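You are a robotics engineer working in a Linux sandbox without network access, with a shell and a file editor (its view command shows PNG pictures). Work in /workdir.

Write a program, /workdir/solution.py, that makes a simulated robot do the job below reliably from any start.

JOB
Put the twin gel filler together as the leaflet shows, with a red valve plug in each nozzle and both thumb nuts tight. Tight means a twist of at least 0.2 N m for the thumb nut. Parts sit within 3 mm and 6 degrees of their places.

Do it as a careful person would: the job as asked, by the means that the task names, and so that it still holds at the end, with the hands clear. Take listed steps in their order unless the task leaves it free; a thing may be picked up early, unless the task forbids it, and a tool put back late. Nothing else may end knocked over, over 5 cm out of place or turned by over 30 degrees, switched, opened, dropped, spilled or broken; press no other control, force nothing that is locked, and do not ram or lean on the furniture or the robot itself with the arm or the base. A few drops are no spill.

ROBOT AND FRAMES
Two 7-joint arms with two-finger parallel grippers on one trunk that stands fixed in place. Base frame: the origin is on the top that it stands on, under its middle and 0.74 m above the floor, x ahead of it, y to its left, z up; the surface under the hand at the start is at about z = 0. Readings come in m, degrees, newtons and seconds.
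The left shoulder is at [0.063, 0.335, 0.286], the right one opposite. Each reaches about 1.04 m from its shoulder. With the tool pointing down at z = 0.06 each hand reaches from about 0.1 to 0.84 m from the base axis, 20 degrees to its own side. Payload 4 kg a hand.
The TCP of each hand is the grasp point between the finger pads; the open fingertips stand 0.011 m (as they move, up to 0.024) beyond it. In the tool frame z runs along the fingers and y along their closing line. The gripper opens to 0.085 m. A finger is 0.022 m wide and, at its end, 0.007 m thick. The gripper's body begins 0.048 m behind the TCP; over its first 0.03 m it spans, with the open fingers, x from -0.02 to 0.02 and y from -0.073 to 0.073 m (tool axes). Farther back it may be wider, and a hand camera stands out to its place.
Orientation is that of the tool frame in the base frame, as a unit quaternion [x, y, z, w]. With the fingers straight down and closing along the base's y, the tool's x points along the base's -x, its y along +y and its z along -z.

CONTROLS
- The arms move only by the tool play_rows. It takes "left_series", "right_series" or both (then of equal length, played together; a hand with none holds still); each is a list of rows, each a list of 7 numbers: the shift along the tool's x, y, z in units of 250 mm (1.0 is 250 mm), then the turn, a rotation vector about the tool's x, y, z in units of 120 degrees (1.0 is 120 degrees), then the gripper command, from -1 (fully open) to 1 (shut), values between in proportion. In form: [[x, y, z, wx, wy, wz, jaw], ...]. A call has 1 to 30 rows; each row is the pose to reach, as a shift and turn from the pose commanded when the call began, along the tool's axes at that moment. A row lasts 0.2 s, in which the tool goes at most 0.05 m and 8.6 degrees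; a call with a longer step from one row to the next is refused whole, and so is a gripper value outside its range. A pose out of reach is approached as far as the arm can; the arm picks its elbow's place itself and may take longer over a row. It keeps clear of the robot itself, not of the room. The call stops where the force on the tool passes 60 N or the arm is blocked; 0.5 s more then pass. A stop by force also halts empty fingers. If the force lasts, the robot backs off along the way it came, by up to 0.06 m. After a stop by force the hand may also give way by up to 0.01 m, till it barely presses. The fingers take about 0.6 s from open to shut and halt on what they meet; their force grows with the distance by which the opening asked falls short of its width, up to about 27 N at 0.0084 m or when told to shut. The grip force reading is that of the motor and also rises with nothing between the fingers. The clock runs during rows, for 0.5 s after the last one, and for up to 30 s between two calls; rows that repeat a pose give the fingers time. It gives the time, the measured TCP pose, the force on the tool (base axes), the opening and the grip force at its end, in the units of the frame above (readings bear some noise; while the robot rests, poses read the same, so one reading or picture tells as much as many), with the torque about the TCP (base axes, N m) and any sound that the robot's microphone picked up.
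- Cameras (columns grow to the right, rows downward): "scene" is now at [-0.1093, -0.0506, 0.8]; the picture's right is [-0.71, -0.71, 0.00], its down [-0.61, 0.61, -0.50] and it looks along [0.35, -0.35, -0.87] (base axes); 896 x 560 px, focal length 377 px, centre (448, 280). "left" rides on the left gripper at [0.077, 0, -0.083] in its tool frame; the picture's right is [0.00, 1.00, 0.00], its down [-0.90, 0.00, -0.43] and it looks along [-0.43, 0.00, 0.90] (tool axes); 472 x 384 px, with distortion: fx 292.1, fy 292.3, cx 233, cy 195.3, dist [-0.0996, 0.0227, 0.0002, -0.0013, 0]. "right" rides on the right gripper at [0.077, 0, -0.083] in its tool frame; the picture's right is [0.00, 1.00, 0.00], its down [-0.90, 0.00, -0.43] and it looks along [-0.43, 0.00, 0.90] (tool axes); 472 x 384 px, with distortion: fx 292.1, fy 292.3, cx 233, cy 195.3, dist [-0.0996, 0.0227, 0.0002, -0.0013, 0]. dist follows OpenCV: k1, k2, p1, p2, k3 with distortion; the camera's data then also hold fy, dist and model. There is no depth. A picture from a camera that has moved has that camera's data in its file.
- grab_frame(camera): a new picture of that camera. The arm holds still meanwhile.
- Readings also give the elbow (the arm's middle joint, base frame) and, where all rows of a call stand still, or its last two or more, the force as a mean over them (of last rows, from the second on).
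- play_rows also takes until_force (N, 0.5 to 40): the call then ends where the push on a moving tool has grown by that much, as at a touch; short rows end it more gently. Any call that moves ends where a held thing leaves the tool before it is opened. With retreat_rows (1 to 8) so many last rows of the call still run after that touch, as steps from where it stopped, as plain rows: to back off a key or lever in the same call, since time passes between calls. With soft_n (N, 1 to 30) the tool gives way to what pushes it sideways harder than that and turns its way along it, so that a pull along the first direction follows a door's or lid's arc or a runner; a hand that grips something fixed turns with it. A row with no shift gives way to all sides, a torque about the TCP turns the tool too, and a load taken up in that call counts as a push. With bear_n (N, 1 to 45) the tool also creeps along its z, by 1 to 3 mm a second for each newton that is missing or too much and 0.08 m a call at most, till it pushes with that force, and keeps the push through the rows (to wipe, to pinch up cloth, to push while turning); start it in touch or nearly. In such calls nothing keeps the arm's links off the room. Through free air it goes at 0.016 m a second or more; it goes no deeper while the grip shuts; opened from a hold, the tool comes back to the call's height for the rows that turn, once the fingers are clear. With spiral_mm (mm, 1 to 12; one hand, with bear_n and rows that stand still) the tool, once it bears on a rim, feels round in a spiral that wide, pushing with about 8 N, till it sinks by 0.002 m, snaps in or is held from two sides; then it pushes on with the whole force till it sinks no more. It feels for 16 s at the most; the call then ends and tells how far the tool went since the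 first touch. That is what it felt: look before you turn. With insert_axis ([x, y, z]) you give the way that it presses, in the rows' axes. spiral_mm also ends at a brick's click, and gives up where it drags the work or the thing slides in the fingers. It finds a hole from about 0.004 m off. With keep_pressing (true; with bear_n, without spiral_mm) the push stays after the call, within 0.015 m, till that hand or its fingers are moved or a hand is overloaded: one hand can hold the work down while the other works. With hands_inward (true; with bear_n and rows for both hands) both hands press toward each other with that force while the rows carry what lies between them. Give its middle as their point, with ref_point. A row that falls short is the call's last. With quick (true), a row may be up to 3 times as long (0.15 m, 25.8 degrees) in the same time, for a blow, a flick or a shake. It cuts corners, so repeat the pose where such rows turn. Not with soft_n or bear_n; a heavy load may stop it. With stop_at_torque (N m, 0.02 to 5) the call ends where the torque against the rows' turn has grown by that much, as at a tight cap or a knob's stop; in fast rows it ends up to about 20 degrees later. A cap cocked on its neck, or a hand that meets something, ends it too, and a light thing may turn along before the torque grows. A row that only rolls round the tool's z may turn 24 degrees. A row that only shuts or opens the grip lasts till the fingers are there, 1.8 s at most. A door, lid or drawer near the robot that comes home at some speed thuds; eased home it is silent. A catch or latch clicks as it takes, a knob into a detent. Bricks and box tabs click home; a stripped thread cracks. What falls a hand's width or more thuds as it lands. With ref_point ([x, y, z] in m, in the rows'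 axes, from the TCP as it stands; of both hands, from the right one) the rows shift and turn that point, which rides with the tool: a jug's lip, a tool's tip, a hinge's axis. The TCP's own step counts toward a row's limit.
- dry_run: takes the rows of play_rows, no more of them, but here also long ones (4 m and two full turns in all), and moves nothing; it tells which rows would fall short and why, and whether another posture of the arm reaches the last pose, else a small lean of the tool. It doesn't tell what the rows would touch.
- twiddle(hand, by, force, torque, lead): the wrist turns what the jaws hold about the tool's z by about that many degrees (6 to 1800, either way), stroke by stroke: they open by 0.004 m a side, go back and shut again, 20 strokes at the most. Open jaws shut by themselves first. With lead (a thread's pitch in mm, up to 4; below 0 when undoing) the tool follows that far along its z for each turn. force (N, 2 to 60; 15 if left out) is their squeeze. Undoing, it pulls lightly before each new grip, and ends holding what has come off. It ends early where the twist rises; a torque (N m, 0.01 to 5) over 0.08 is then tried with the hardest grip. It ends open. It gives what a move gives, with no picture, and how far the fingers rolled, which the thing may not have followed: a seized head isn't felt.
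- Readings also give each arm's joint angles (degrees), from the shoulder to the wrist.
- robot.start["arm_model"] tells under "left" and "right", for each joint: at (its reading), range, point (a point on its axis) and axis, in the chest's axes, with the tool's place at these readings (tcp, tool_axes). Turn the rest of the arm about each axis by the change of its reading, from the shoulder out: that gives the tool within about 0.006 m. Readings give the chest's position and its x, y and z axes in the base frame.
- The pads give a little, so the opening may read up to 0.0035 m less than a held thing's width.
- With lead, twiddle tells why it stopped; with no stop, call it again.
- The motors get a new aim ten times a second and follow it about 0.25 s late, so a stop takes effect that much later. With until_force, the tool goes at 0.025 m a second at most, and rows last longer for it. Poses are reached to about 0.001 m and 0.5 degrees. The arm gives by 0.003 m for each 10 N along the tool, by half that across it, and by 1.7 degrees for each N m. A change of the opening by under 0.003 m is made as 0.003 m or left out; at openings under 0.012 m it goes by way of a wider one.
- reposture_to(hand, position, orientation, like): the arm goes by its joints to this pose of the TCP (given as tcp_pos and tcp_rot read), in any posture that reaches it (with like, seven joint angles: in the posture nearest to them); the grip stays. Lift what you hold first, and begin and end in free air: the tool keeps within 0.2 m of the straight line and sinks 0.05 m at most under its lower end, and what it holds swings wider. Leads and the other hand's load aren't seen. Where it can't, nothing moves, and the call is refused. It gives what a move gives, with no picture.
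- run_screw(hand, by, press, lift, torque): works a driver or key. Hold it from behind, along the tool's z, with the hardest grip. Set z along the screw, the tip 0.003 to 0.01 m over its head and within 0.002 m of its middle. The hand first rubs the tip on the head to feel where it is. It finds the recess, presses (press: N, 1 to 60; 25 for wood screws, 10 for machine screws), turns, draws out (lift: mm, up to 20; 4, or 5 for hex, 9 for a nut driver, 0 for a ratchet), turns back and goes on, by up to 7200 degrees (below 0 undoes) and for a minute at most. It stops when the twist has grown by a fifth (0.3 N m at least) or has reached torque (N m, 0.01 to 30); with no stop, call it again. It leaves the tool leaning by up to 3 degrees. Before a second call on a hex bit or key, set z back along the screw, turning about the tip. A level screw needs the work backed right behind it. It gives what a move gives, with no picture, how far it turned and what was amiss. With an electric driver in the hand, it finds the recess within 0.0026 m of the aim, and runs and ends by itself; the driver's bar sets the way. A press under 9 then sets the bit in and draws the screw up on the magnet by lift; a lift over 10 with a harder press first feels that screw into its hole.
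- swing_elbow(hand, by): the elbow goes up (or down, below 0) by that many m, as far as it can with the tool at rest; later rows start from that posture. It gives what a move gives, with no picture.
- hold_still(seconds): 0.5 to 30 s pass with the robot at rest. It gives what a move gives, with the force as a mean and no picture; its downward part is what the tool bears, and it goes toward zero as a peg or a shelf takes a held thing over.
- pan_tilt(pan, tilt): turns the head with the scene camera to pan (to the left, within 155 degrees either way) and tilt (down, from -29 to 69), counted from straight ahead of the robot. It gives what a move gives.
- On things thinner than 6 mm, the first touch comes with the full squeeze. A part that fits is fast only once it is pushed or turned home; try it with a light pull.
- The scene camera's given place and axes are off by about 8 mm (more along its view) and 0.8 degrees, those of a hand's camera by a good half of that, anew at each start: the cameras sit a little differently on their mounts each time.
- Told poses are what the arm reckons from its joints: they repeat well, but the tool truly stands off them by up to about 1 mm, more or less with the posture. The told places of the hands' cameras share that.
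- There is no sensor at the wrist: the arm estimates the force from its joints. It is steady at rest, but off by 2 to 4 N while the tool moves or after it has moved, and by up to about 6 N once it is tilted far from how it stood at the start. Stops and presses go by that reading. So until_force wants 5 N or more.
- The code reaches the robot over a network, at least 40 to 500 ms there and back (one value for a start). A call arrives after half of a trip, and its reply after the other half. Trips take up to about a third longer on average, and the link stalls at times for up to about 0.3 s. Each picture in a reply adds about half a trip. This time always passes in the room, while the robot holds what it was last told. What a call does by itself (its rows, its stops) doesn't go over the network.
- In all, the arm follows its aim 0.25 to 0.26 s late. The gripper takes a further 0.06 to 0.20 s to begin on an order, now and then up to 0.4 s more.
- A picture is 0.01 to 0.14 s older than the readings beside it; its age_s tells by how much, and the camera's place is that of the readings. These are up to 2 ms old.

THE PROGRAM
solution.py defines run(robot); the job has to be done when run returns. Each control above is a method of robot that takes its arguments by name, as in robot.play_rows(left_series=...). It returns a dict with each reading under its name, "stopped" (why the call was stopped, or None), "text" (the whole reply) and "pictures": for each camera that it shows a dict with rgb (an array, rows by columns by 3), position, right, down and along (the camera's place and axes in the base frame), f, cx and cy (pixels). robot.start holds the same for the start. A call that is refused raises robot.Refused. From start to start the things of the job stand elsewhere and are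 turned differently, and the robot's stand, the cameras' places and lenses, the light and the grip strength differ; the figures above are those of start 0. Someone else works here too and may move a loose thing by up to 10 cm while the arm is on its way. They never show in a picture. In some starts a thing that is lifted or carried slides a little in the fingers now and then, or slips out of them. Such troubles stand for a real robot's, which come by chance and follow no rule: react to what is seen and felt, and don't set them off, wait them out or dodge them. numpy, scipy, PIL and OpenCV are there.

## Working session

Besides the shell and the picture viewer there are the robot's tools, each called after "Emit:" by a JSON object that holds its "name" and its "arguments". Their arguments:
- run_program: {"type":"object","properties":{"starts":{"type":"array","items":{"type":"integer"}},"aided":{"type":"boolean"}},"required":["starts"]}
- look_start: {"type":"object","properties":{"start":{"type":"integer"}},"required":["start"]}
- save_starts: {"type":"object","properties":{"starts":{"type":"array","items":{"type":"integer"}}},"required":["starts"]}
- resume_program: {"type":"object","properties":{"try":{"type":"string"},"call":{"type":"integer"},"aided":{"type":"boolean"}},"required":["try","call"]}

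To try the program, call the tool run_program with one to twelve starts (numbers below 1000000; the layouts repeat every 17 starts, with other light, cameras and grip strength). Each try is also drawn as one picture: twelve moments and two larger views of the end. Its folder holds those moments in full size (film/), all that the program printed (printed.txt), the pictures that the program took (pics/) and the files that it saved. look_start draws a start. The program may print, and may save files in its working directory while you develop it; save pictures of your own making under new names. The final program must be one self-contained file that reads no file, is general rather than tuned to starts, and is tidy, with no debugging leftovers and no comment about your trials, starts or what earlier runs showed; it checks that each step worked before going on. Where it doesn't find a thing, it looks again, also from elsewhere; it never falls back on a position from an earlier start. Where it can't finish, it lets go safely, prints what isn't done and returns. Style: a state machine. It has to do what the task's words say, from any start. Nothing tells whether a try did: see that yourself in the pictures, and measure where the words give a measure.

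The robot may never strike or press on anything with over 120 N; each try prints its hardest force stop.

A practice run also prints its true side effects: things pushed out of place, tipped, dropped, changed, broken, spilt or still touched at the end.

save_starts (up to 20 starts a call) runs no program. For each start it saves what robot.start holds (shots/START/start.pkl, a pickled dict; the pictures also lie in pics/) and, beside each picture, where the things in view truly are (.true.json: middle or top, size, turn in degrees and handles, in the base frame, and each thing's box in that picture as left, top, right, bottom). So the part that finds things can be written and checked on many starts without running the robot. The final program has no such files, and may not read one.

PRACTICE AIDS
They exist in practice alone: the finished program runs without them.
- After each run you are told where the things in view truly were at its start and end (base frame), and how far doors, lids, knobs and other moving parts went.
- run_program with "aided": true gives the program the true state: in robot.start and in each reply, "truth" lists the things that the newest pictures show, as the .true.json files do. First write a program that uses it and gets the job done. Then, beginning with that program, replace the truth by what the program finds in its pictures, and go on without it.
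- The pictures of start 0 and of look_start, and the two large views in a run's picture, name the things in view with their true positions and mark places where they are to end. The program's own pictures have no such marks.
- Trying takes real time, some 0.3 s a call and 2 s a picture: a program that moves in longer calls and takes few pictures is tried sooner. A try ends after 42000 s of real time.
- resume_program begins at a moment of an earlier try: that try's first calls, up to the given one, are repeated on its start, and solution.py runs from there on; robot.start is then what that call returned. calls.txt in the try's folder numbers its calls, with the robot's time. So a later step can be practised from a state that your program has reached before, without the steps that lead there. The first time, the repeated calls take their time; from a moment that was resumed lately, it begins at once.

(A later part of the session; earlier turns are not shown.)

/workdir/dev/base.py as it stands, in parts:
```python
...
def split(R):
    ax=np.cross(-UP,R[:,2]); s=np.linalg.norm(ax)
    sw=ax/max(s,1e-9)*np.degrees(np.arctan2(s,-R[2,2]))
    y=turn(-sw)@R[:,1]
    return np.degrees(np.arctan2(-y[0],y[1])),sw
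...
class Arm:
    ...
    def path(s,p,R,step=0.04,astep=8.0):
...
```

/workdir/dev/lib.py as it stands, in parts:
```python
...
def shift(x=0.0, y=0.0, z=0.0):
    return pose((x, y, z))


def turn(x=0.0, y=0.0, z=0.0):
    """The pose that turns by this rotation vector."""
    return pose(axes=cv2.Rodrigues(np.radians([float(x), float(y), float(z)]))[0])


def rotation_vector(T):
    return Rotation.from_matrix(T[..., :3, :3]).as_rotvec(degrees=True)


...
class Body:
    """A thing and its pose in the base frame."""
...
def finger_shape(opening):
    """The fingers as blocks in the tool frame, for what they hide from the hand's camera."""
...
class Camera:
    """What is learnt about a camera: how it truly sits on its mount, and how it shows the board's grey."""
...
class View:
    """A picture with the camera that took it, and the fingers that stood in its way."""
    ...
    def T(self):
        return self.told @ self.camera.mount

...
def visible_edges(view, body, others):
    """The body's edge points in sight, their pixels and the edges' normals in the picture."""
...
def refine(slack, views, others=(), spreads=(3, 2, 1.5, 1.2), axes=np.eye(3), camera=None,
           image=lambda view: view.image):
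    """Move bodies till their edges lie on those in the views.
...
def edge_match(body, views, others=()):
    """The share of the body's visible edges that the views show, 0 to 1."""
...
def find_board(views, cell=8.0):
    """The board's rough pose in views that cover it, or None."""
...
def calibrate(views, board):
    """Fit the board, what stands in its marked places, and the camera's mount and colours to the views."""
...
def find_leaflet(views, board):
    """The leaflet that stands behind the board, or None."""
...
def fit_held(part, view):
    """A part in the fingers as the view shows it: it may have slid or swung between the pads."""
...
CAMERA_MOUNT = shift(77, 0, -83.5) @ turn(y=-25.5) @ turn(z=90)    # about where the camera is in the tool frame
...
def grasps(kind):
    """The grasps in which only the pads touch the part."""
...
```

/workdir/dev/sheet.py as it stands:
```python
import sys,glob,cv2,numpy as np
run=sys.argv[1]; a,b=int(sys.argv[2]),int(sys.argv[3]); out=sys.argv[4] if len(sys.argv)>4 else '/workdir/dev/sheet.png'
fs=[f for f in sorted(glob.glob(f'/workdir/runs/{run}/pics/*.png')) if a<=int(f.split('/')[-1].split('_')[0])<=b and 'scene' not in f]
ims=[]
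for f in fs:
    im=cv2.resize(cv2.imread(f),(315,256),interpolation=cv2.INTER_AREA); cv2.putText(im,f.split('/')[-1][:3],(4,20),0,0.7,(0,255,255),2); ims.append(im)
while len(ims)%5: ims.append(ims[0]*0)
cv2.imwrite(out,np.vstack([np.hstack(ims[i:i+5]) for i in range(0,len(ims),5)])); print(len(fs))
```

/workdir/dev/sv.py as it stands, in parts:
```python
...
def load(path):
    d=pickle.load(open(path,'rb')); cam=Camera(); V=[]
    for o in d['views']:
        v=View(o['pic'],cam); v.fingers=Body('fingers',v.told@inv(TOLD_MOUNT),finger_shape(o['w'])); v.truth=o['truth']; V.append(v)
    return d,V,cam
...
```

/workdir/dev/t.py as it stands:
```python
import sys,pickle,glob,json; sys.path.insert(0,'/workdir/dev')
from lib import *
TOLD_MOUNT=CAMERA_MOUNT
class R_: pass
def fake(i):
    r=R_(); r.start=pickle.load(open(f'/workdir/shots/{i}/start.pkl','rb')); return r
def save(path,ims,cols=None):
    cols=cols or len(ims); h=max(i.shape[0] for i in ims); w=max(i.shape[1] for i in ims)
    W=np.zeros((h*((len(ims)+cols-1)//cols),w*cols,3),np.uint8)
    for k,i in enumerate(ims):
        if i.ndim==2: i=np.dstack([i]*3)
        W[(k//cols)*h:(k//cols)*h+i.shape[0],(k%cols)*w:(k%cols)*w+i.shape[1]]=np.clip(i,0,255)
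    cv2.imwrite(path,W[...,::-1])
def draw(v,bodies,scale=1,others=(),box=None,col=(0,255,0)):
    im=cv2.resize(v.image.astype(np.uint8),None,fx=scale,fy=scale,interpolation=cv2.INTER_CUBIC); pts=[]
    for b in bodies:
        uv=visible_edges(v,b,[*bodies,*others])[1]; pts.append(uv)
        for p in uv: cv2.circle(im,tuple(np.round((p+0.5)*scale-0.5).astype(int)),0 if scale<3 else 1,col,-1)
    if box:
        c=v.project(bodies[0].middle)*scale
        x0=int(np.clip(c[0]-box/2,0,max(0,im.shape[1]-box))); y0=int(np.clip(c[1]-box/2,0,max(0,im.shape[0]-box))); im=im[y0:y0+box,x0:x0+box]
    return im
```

View /workdir/dev/s1.png

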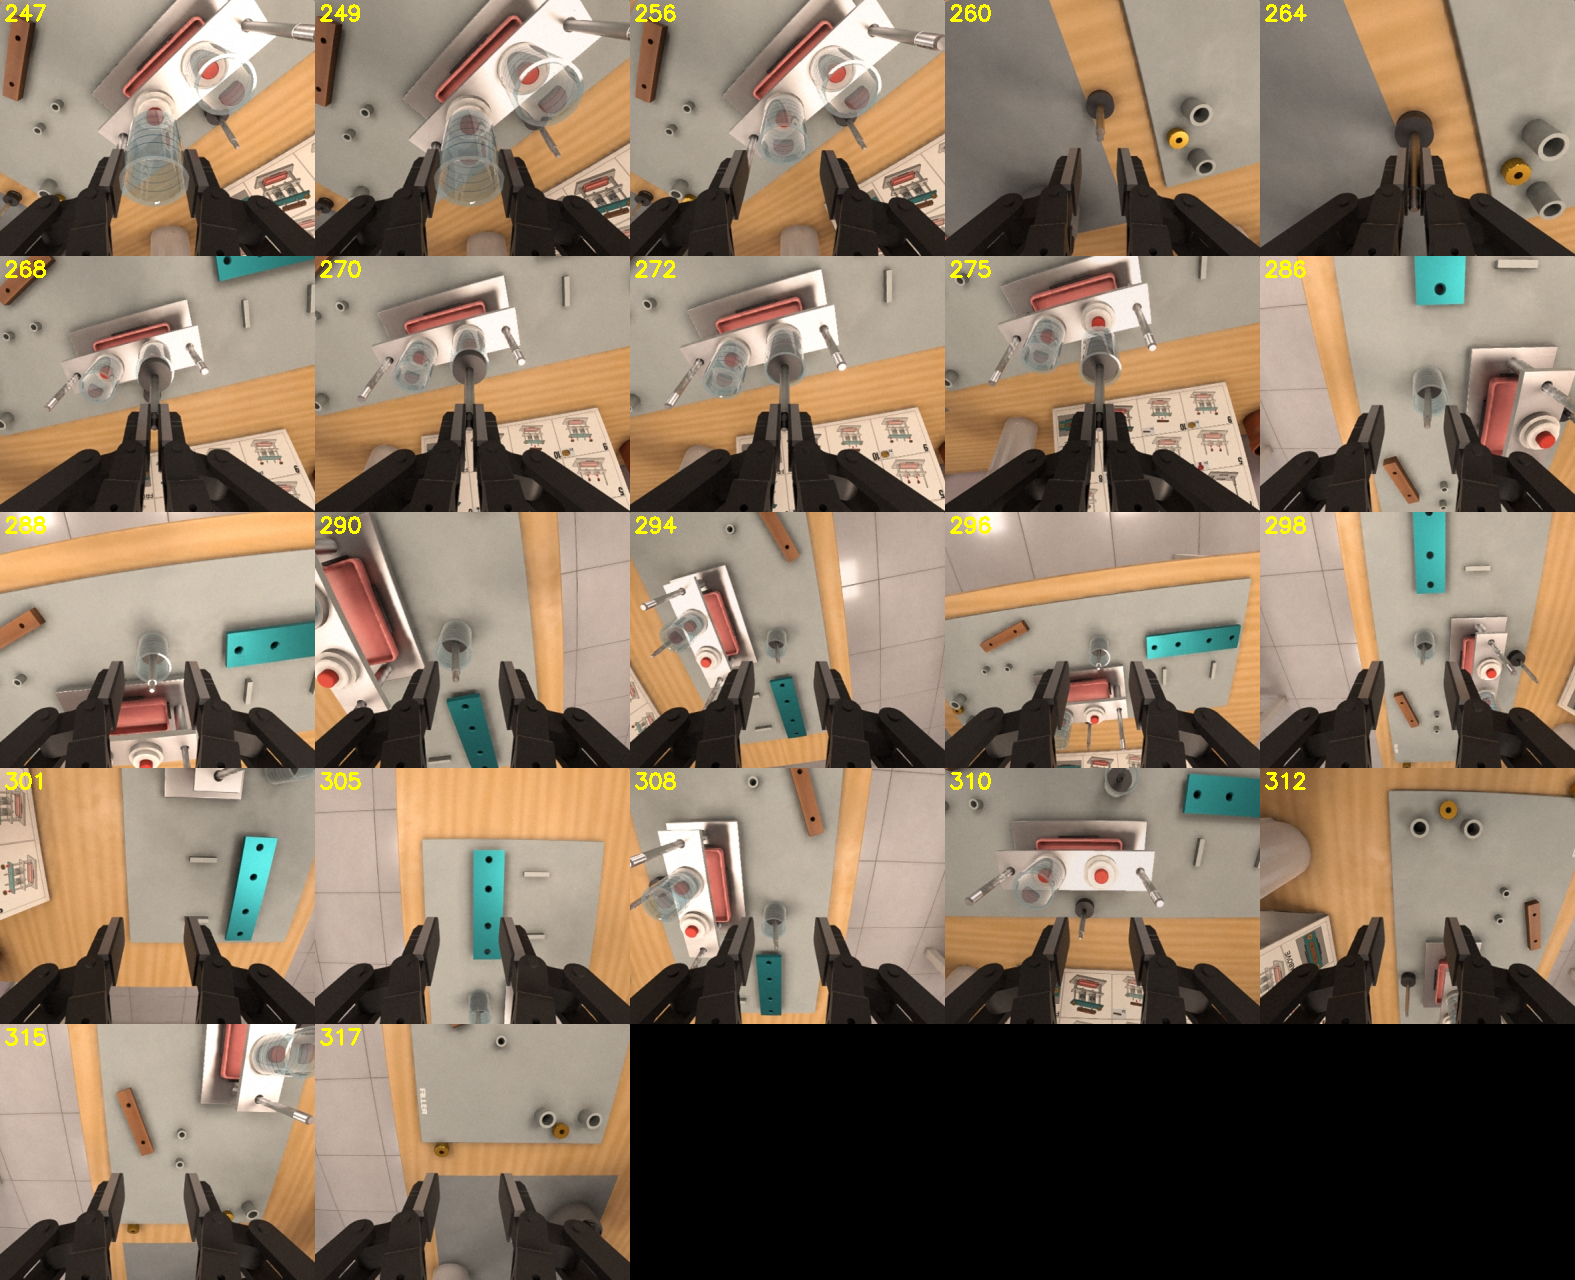

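```bash
cd /workdir && python3 - <<'E'
import cv2,numpy as np,json
ims=[]
for n in (260,264,268,270,272,275):
    im=cv2.imread(f'runs/035_start105/pics/{n}_right.png'); ims.append(cv2.resize(im[40:340,110:360],None,fx=2,fy=2,interpolation=cv2.INTER_CUBIC))
    j=json.load(open(f'runs/035_start105/pics/{n}_right.json')); print(n,{k:j[k] for k in ('position','along','down')})
cv2.imwrite('dev/s1.png',np.vstack([np.hstack(ims[:3]),np.hstack(ims[3:])]))
E
sed -n 225,256p runs/035_start105/calls.txt; cat runs/035_start105/pics/264_right.json
```

```text
260 {'position': [0.2677, 0.0434, 0.2281], 'along': [-0.3863, -0.1975, -0.901], 'down': [-0.8042, -0.4062, 0.4338]}
264 {'position': [0.2701, 0.0418, 0.1596], 'along': [-0.3889, -0.1937, -0.9007], 'down': [-0.8077, -0.3984, 0.4344]}
268 {'position': [0.5552, -0.2983, 0.3373], 'along': [-0.3722, -0.218, -0.9022], 'down': [-0.7815, -0.4508, 0.4313]}
270 {'position': [0.5668, -0.2903, 0.3245], 'along': [-0.4834, -0.2899, -0.826], 'down': [-0.7178, -0.4089, 0.5635]}
272 {'position': [0.5668, -0.2912, 0.3052], 'along': [-0.5063, -0.2971, -0.8096], 'down': [-0.7062, -0.3961, 0.587]}
275 {'position': [0.5781, -0.2822, 0.3138], 'along': [-0.598, -0.3619, -0.7152], 'down': [-0.6255, -0.3473, 0.6987]}
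225 352.4 s play_rows
226 355.4 s play_rows
227 355.5 s grab_frame
228 356.6 s play_rows
229 357.9 s play_rows
230 359.5 s play_rows
231 359.6 s grab_frame
232 361.4 s play_rows
233 366.4 s play_rows
234 366.5 s grab_frame
235 368.3 s play_rows
236 368.4 s grab_frame
237 370.1 s play_rows
238 370.2 s grab_frame
239 371.7 s play_rows
240 372.7 s play_rows
241 372.9 s grab_frame
242 374.4 s play_rows
243 375.3 s play_rows
244 378.2 s play_rows
245 379.3 s play_rows
246 380.1 s play_rows
247 381.6 s play_rows
248 382.6 s play_rows
249 383.6 s play_rows
250 386.8 s play_rows
251 386.9 s grab_frame
252 389.8 s play_rows
253 390.0 s grab_frame
254 392.9 s play_rows
255 393.1 s grab_frame
256 400.1 s play_rows
{"position": [0.2701, 0.0418, 0.1596], "right": [0.443, -0.8966, 0.0015], "down": [-0.8077, -0.3984, 0.4344], "along": [-0.3889, -0.1937, -0.9007], "f": 292.1, "cx": 233.0, "cy": 195.3, "fy": 292.3, "dist": [-0.0996, 0.0227, 0.0002, -0.0013, 0], "model": "radial", "age_s": 0.032}
```

View /workdir/dev/s1.png

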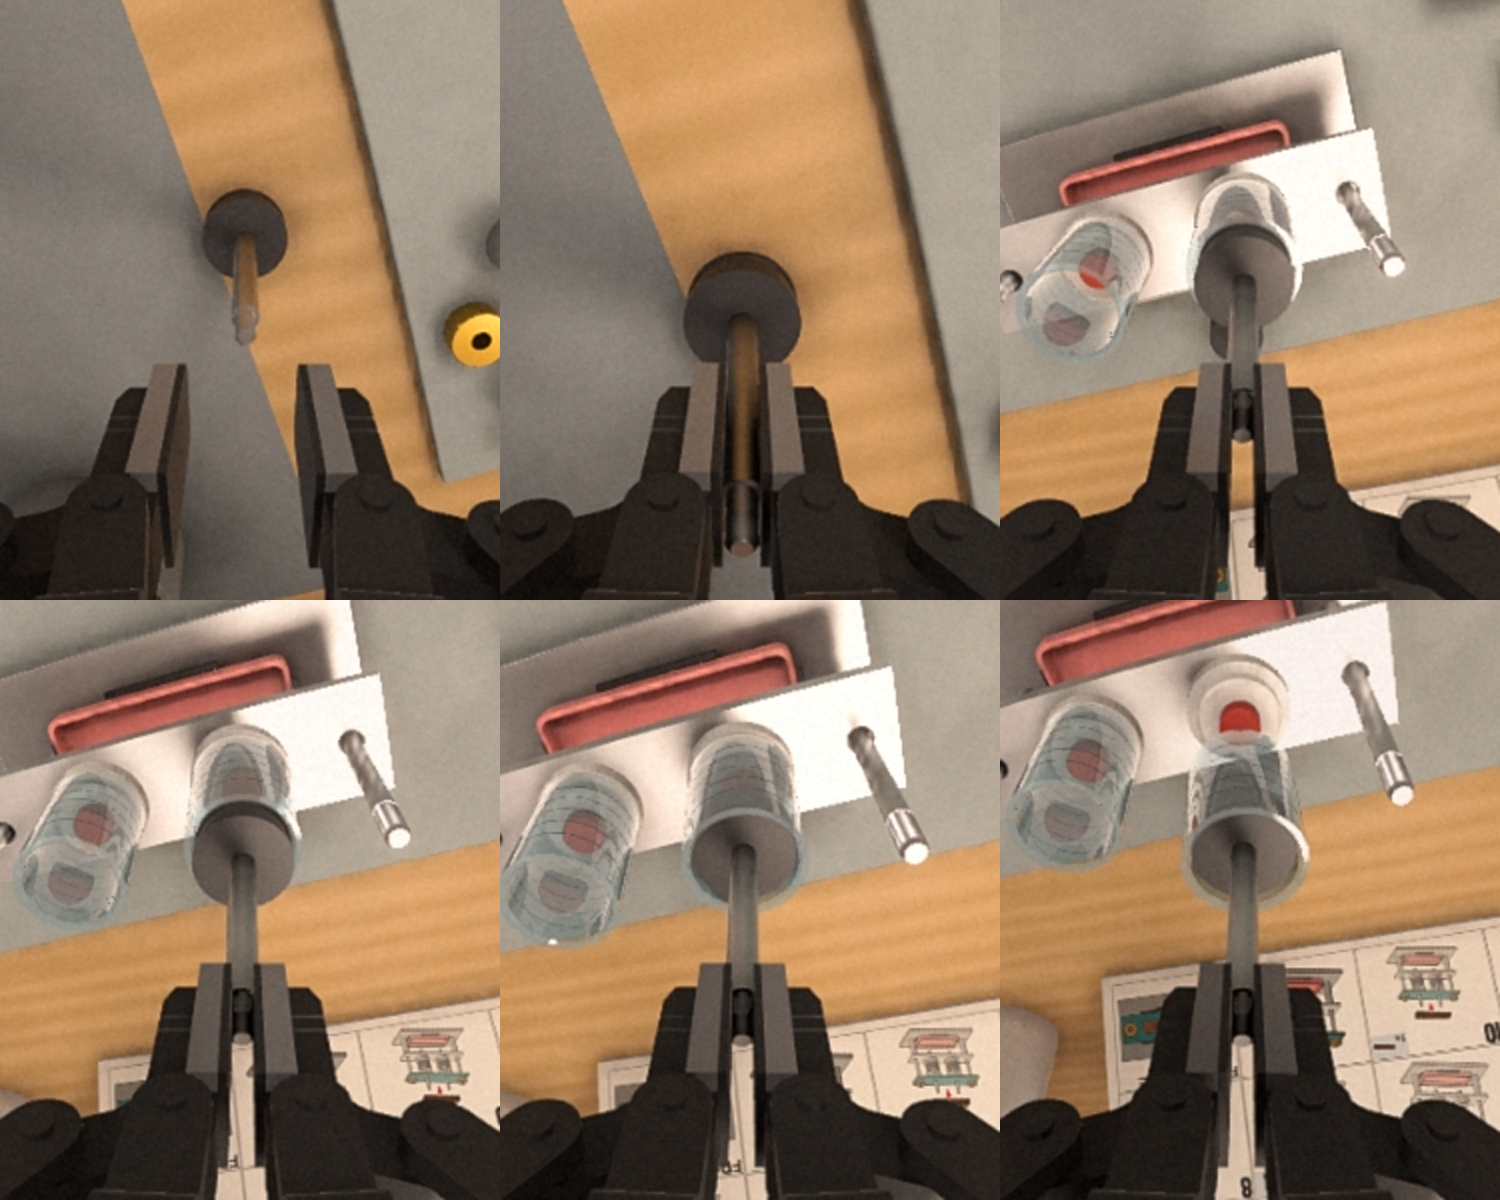

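```bash
cd /workdir && python3 dev/sheet.py 035_start108 70 160 dev/s1.png; python3 dev/sheet.py 035_start108 161 260 dev/s2.png
```

```text
21
32
```

View /workdir/dev/s1.png

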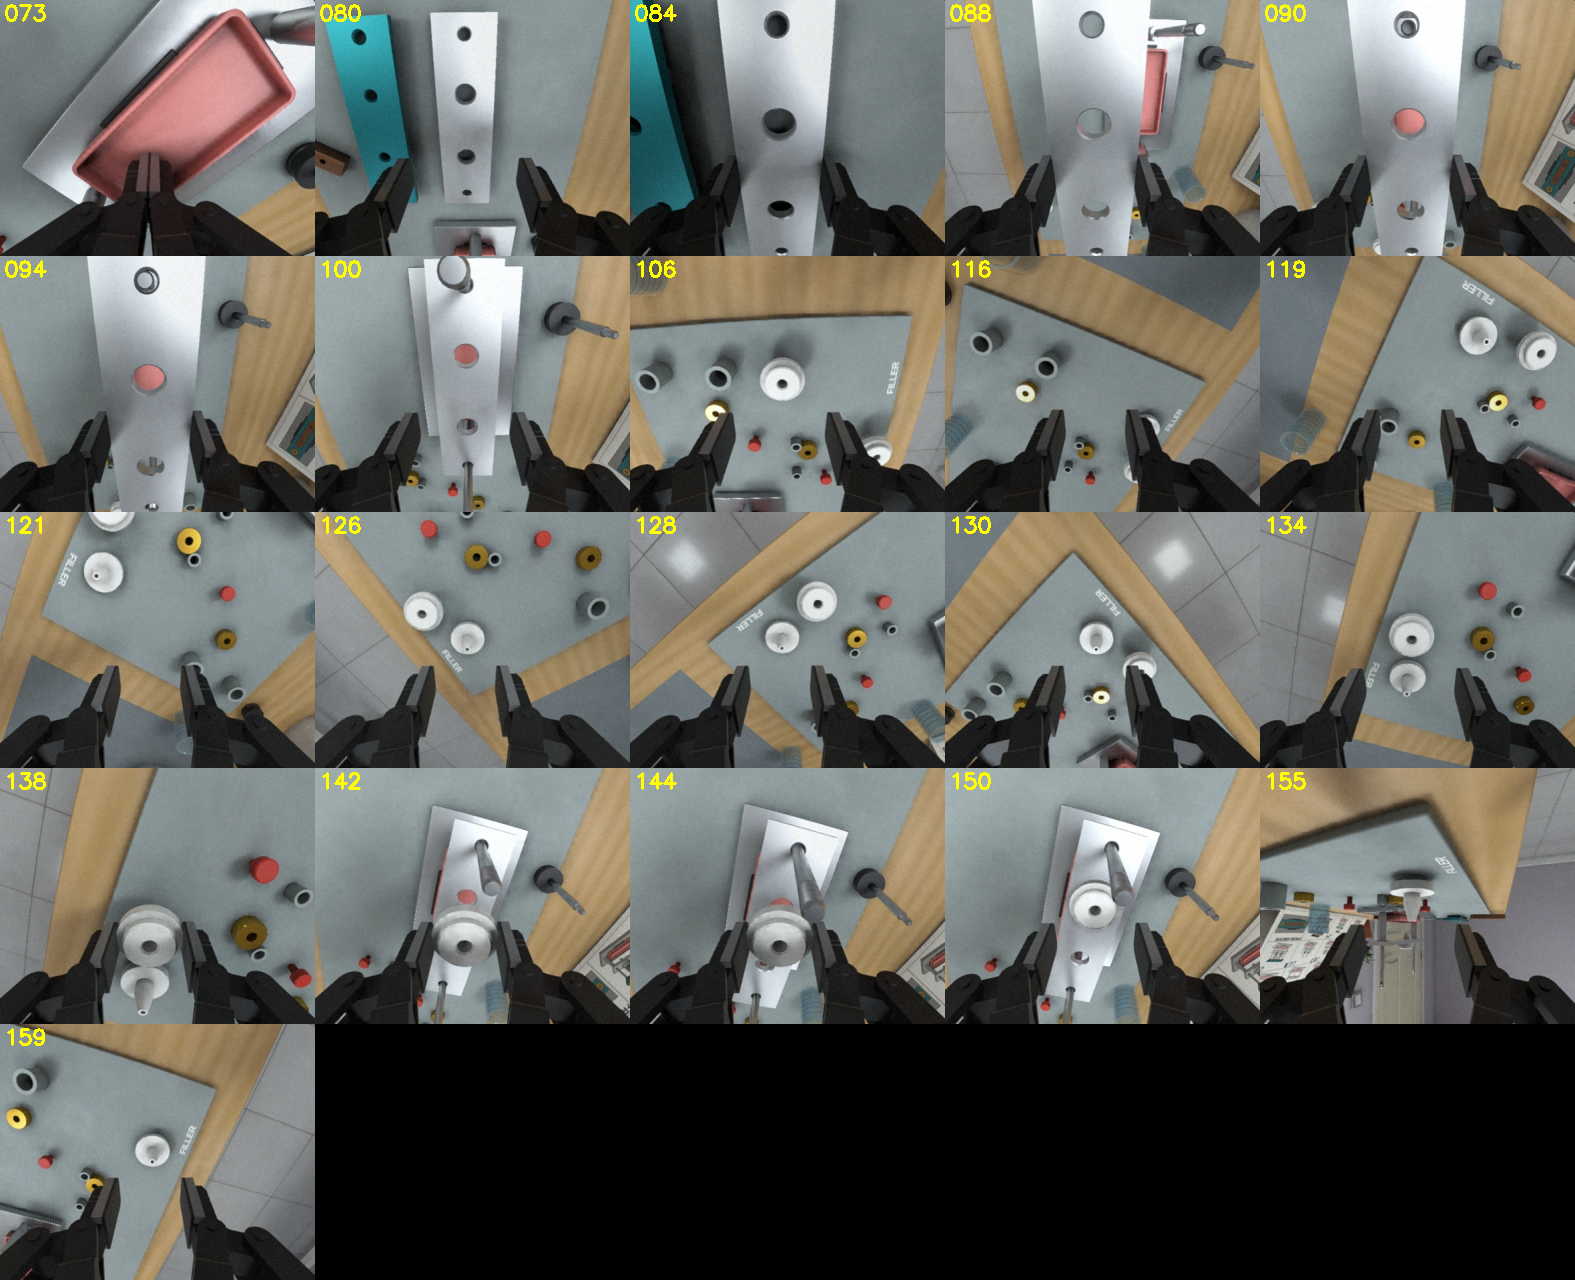

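View /workdir/dev/s2.png

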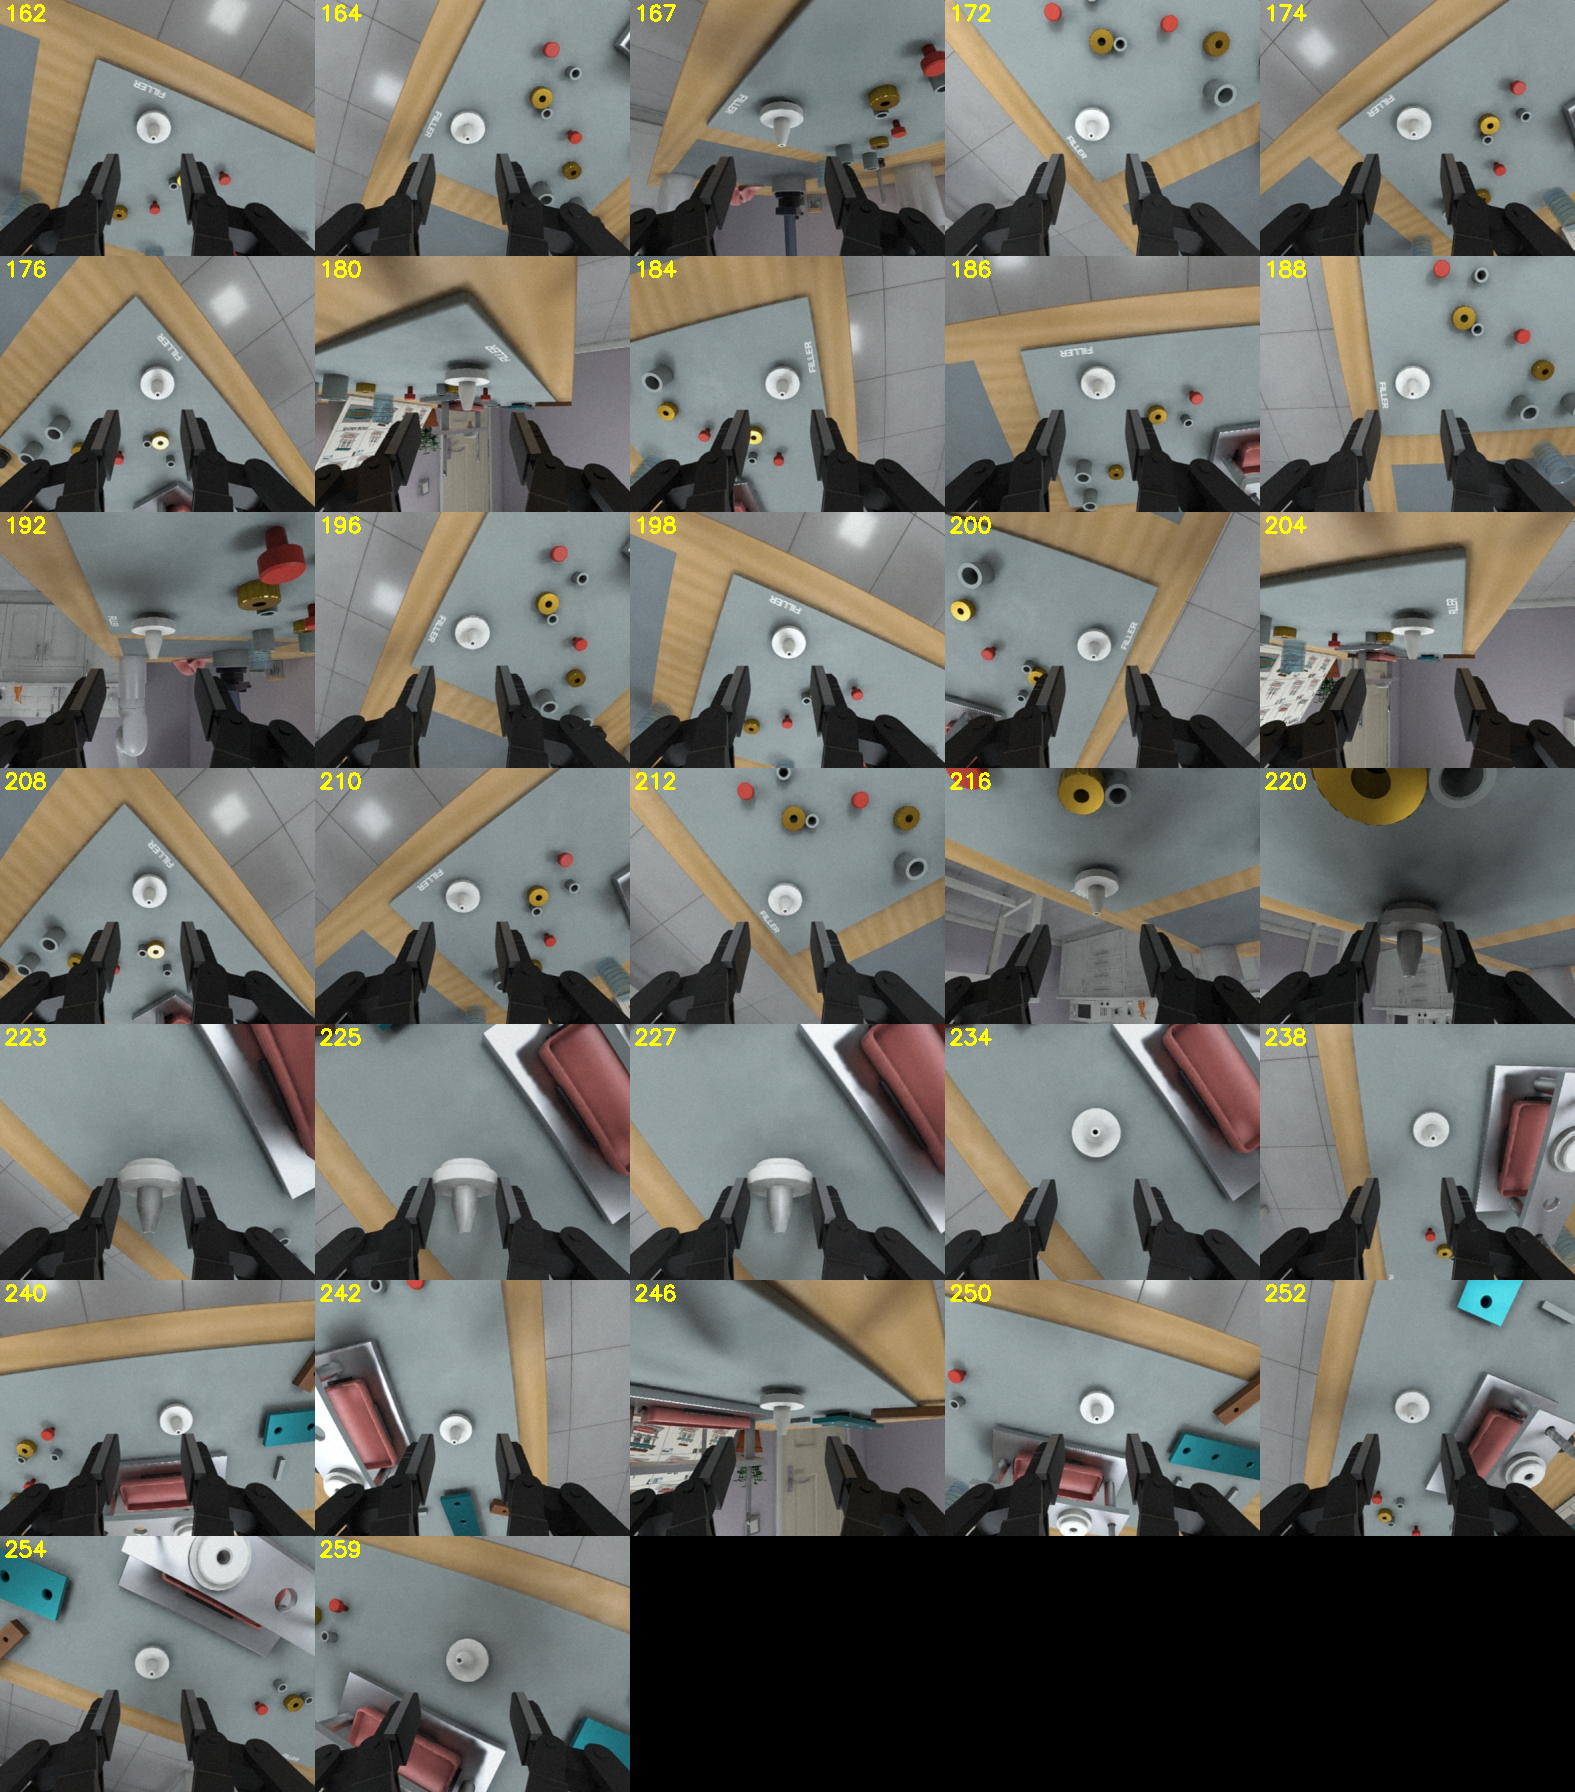

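```bash
cd /workdir/dev && cat tr.py | head -60; cat > off.py <<'E'
"""views of a run without the hook: pics + json"""
import sys,glob,json,pickle,os,time
from lib import *
def raw(run,n):
    f=[f for f in glob.glob(f'/workdir/runs/{run}/pics/{n:03d}_*.png') if 'scene' not in f][0]
    d=json.load(open(f[:-3]+'json')); d['rgb']=cv2.imread(f)[...,::-1].copy(); return d
def numbers(run): return sorted({int(os.path.basename(f).split('_')[0]) for f in glob.glob(f'/workdir/runs/{run}/pics/*.png') if 'scene' not in f}-{0})
def view(run,n,cam,opening):
    v=View(raw(run,n),cam); v.fingers=Body('fingers',v.told@inv(CAMERA_MOUNT),finger_shape(opening)); return v
def setup(run):
    c=f'/workdir/dev/cache_{run}.pkl'
    cam=Camera(); V=[view(run,n,cam,85) for n in numbers(run)[:8]]
    if os.path.exists(c): cam.mount,cam.grey,B=pickle.load(open(c,'rb')); return cam,V,[Body(k,T) for k,T in B]
    d=json.load(open(f'/workdir/runs/{run}/pics/000_scene.json')); d['rgb']=cv2.imread(f'/workdir/runs/{run}/pics/000_scene.png')[...,::-1].copy()
    board=Body('board',find_board([View(d,Camera())])); P=calibrate(V,board); B=[board,*P,find_leaflet(V,board)]; B=[b for b in B if b]
    pickle.dump((cam.mount,cam.grey,[(b.kind,b.T) for b in B]),open(c,'wb')); return cam,V,B
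def draw(v,bodies,scale=2,colours=((0,255,0),(255,0,255),(255,255,0),(0,255,255))):
    im=cv2.resize(np.clip(v.image,0,255).astype(np.uint8),None,fx=scale,fy=scale,interpolation=cv2.INTER_CUBIC)
    for b,c in zip(bodies,itertools.cycle(colours)):
        for p in visible_edges(v,b,())[1]: cv2.circle(im,tuple(np.round((p+.5)*scale-.5).astype(int)),1,c,-1)
    return np.ascontiguousarray(im[...,::-1])
E
cat > q1.py <<'E'
from off import *
run='035_start105'; cam,V,B=setup(run)
v=view(run,264,cam,8); tool=v.fingers.T
g=min(grasps('piston'),key=lambda g:g.cost)
print(tool.round(2))
p=Body('piston',tool@inv(g.T)); s=fit_held(p,v); print(s.score,(inv(tool)@s.T).round(2))
A=inv(tool)@s.T
ims=[draw(v,[s])]
for n in (268,270,272):
    v=view(run,n,cam,8); tool=v.fingers.T; pads=tool@shift(z=15); out=[]
    for z in (0,4,8,14,20,26,32,38):
        best=[]
        for x in (0,-4,4):
          for sw in (0,-8,8,-16,16):
            b=Body('piston',pads@shift(x,0,z)@turn(y=sw)@inv(pads)@tool@A); refine({b:(1.5,.7,1,1,3,.7)},[v],axes=tool[:3,:3]); b.score=edge_match(b,[v]); best.append((b.score,x,sw,b))
        sc,x,sw,b=max(best,key=lambda t:t[0]); d=inv(pads)@b.T@inv(A)@inv(tool)@pads; out.append(b); print(n,z,round(sc,2),x,sw,d[:3,3].round(1),rotation_vector(d).round(1))
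    ims.append(draw(v,[max(out,key=lambda b:b.score)]))
cv2.imwrite('s1.png',np.hstack([i[80:680,280:680] for i in ims]))
E
python3 q1.py
```

```text
from t import *
import lib, time
np.set_printoptions(precision=1,suppress=True,linewidth=220)
exec(open('/workdir/dev/h_spy.py').read().split('STATES =')[0],lib.__dict__)
from lib import thaw,records
NAMES = {'drip pan': 'pan', 'valve plug': 'plug', 'push bar': 'bar', 'thumb nut': 'nut','filler base':'base'}
class Replay:
    class Refused(Exception): pass
    def __init__(s,R,n): s.start=R[0]['start']; s.q=[r for r in R if 'call' in r and r['n']>n]
    def __getattr__(s,k):
        def call(**a):
            r=s.q.pop(0); assert r['call']==k,(r['call'],k,r['n']); return r['reply']
        return call
_c={}
def trace(run):
    if run not in _c: _c[run]=list(records(glob.glob(f'/workdir/runs/{run}/trace.pkl')[0]))
    return _c[run]
def job_at(run,n,state=None):
    R=trace(run); r=[r for r in R if 'state' in r and r['n']<=n and state in (None,r['state'])][-1]
    return thaw(r['job'],Replay(R,r['n'])),r['state']
def view_at(run,n,j=None):
    R=trace(run); j=j or job_at(run,n)[0]; r=[r for r in R if r.get('call')=='grab_frame' and r['n']==n][0]
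    w=[q for q in R if 'reply' in q and q['n']<n and q['call']!='grab_frame'][-1]['reply'][j.arm.side+'_gripper_width']*1000
    v=View(r['reply']['pictures'][j.arm.side],j.arm.camera); v.fingers=Body('fingers',v.told@inv(TOLD_MOUNT),finger_shape(w)); v.truth=r['reply'].get('truth'); return v
def show(run,a=0,b=9999,kinds=()):
    R=trace(run); j=thaw([r for r in R if 'state' in r][0]['job'],Replay(R,0))
    for r in R[1:]:
        if 'state' in r:
            j=thaw(r['job'],Replay(R,0))
            if a<=r['n']<=b:
                x=''
                if r['state']=='pick': x=f"lean {j.task.grasp.lean} at {j.task.part.middle} tilt {tilt(j.task.part.T):.0f} final {j.final}"
                if j.plan and j.plan.load: L=j.task.grasp.T@j.plan.load.T; x=f'load off {L[:3,3]} {rotation_vector(L)}'
                print(f"== {r['n']} {r['state']} {j.step.kind if j.done<14 else ''} {x}")
        elif a<=r['n']<=b and 'reply' in r:
            o=r['reply']; s=j.arm.side if j.arm else 'right'; Bi=inv(j.base.T) if j.plan and j.plan.filler else np.eye(4)
            if r['call']=='grab_frame':
                T=[t for t in o.get('truth') or [] if NAMES.get(t['name'],t['name']) in (*kinds,j.step.kind if j.done<14 else '')]
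                tcp=apply(Bi,(View(o['pictures'][s],Camera()).told@inv(TOLD_MOUNT))[:3,3]) if s in o['pictures'] else ''
                print(f"  {r['n']} look {tcp}",*[f"{t['name'][-6:]}{apply(Bi,1000*np.array(t['centre']))}t{t['tilt']}" for t in T])
            else:
                ar={k:(round(v,1) if isinstance(v,float) else v) for k,v in r['args'].items() if 'series' not in k and k not in('hand','insert_axis')}
                print(f"  {r['n']} {o['time']} {r['call'][:4]} {ar or ''} {apply(Bi,1000*np.array(o[s+'_tcp_pos']))} w{1000*o[s+'_gripper_width']:.1f} F{np.array(o[s+'_contact_force'])@Bi[:3,:3].T} {(o['stopped'] or '')[:45]} {o.get('sound') or ''}")
        elif 'refused' in r: print(r['n'],'REFUSED',r['refused'])
def states(run):
    R=trace(run); last=None
    for r in R:
        if 'state' in r:
            j=thaw(r['job'],Replay(R,0))
            if j.done!=last: last=j.done; print('\n',j.step.kind if j.done<14 else 'end',end=': ')
            print(r['n'],r['state'],end=', ')
    print()
if __name__=='__main__':
    if len(sys.argv)==2: states(sys.argv[1])
    else: show(sys.argv[1],int(sys.argv[2]),int(sys.argv[3]),sys.argv[4:])
[[  0.9    0.44  -0.   200.8 ]
 [  0.44  -0.9   -0.     7.42]
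 [ -0.     0.    -1.    76.44]
 [  0.     0.     0.     1.  ]]
0.8120856564149352 [[-1.000e+00 -0.000e+00  1.000e-02 -3.400e-01]
 [ 0.000e+00  1.000e+00  0.000e+00 -2.500e-01]
 [-1.000e-02  0.000e+00 -1.000e+00  7.593e+01]
 [ 0.000e+00  0.000e+00  0.000e+00  1.000e+00]]
268 0 0.42 4 8 [4.  0.  0.2] [-0.1  8.1 -0. ]
268 4 0.44 4 8 [3.  0.  4.2] [0.3 8.2 0. ]
268 8 0.52 4 8 [5.  0.5 8. ] [0.1 7.6 0. ]
268 14 0.55 -4 16 [-3.6  0.2 13.8] [ 0.8 13.4  0. ]
268 20 0.63 4 0 [ 4.2  0.  20.4] [-0.6 -2.1 -0. ]
268 26 0.77 0 0 [ 0.8  0.1 26.8] [-0.6 -0.4 -0. ]
268 32 0.76 -4 0 [-1.9  0.1 31.7] [-0.5  0.8 -0. ]
268 38 0.58 -4 0 [-2.4  0.2 37.8] [-0.1 -0.8 -0. ]
270 0 0.42 4 16 [ 5.  -0.1  0.2] [-0.3 15.4 -0. ]
270 4 0.41 4 16 [3.9 0.1 4.5] [ 0.2 17.9  0. ]
270 8 0.43 4 16 [ 4.6 -0.2  8.1] [-0.1 16.  -0. ]
270 14 0.56 0 16 [ 0.4  0.  14.3] [ 0.8 16.5  0. ]
270 20 0.57 0 16 [ 0.4 -0.2 20.4] [-0.4 13.1 -0. ]
270 26 0.71 4 8 [ 3.5 -0.2 26.5] [-0.4  5.5 -0. ]
270 32 0.72 0 8 [ 0.9 -0.1 31.4] [-0.2  6.7 -0. ]
270 38 0.58 0 8 [ 0.6 -0.1 37.3] [ 0.4  5.  -0. ]
272 0 0.56 4 16 [4.7 0.4 0.2] [-0.1 16.5 -0. ]
272 4 0.5 4 16 [ 4.6 -0.   4.2] [ 0.3 14.5  0. ]
272 8 0.55 4 16 [4.3 0.  8.3] [-0.3 16.6 -0. ]
272 14 0.6 0 16 [ 0.3  0.2 14.8] [-0.1 17.3  0. ]
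272 20 0.69 0 16 [ 0.3 -0.  20. ] [-0.7 14.4 -0. ]
272 26 0.6 -4 16 [-1.6 -0.1 25.3] [-0.8 14.3 -0. ]
272 32 0.61 0 8 [ 0.9  0.1 31.8] [0.3 7.7 0. ]
272 38 0.55 4 0 [ 3.6 -0.1 37.8] [0.5 0.9 0. ]
```

View /workdir/dev/s1.png

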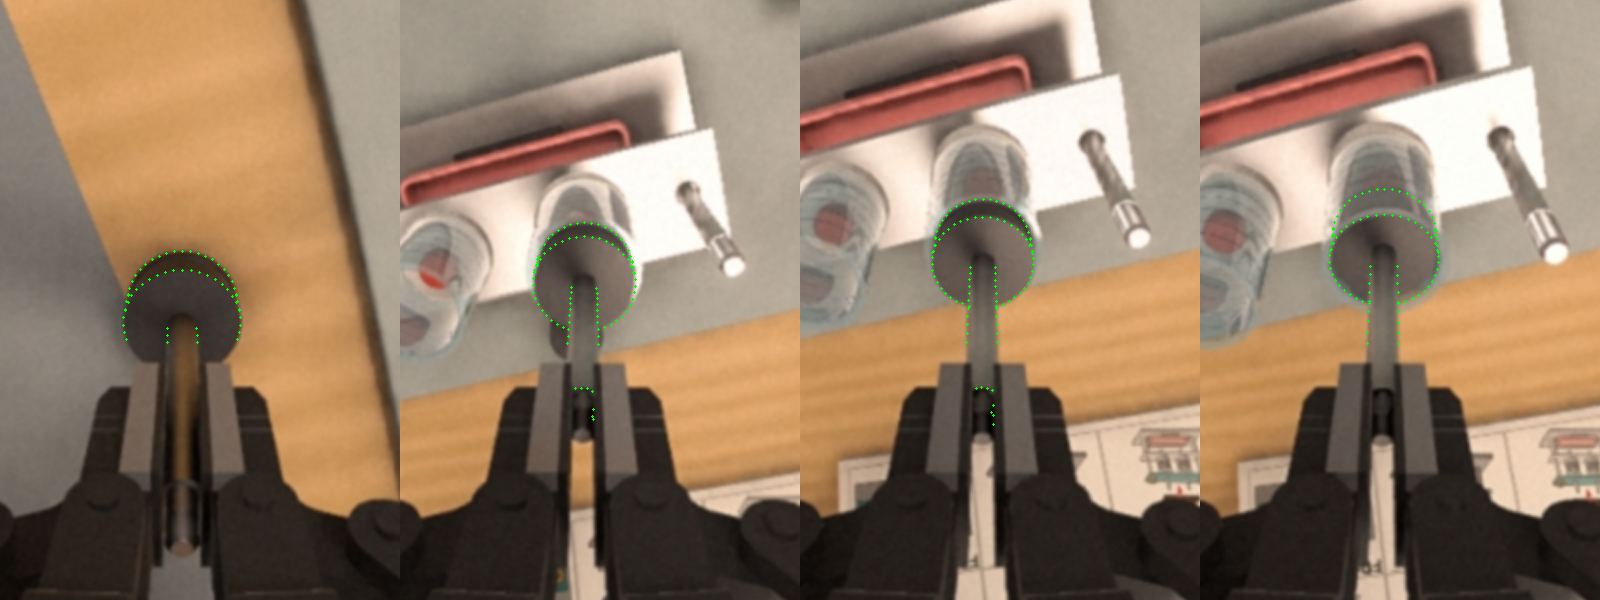

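```bash
cd /workdir && python3 dev/sheet.py 035_start102 140 200 dev/s1.png; python3 - <<'E'
import glob,os
print([os.path.basename(f)[:3] for f in sorted(glob.glob('/workdir/runs/035_start108/pics/*.png'))][-50:])
E
```

```text
17
['428', '434', '438', '442', '445', '447', '453', '458', '462', '465', '467', '473', '480', '486', '490', '493', '495', '503', '510', '515', '520', '523', '525', '528', '533', '539', '544', '548', '551', '553', '560', '562', '571', '577', '620', '625', '629', '632', '635', '641', '643', '649', '655', '698', '753', '757', '760', '762', '770', '776']
```

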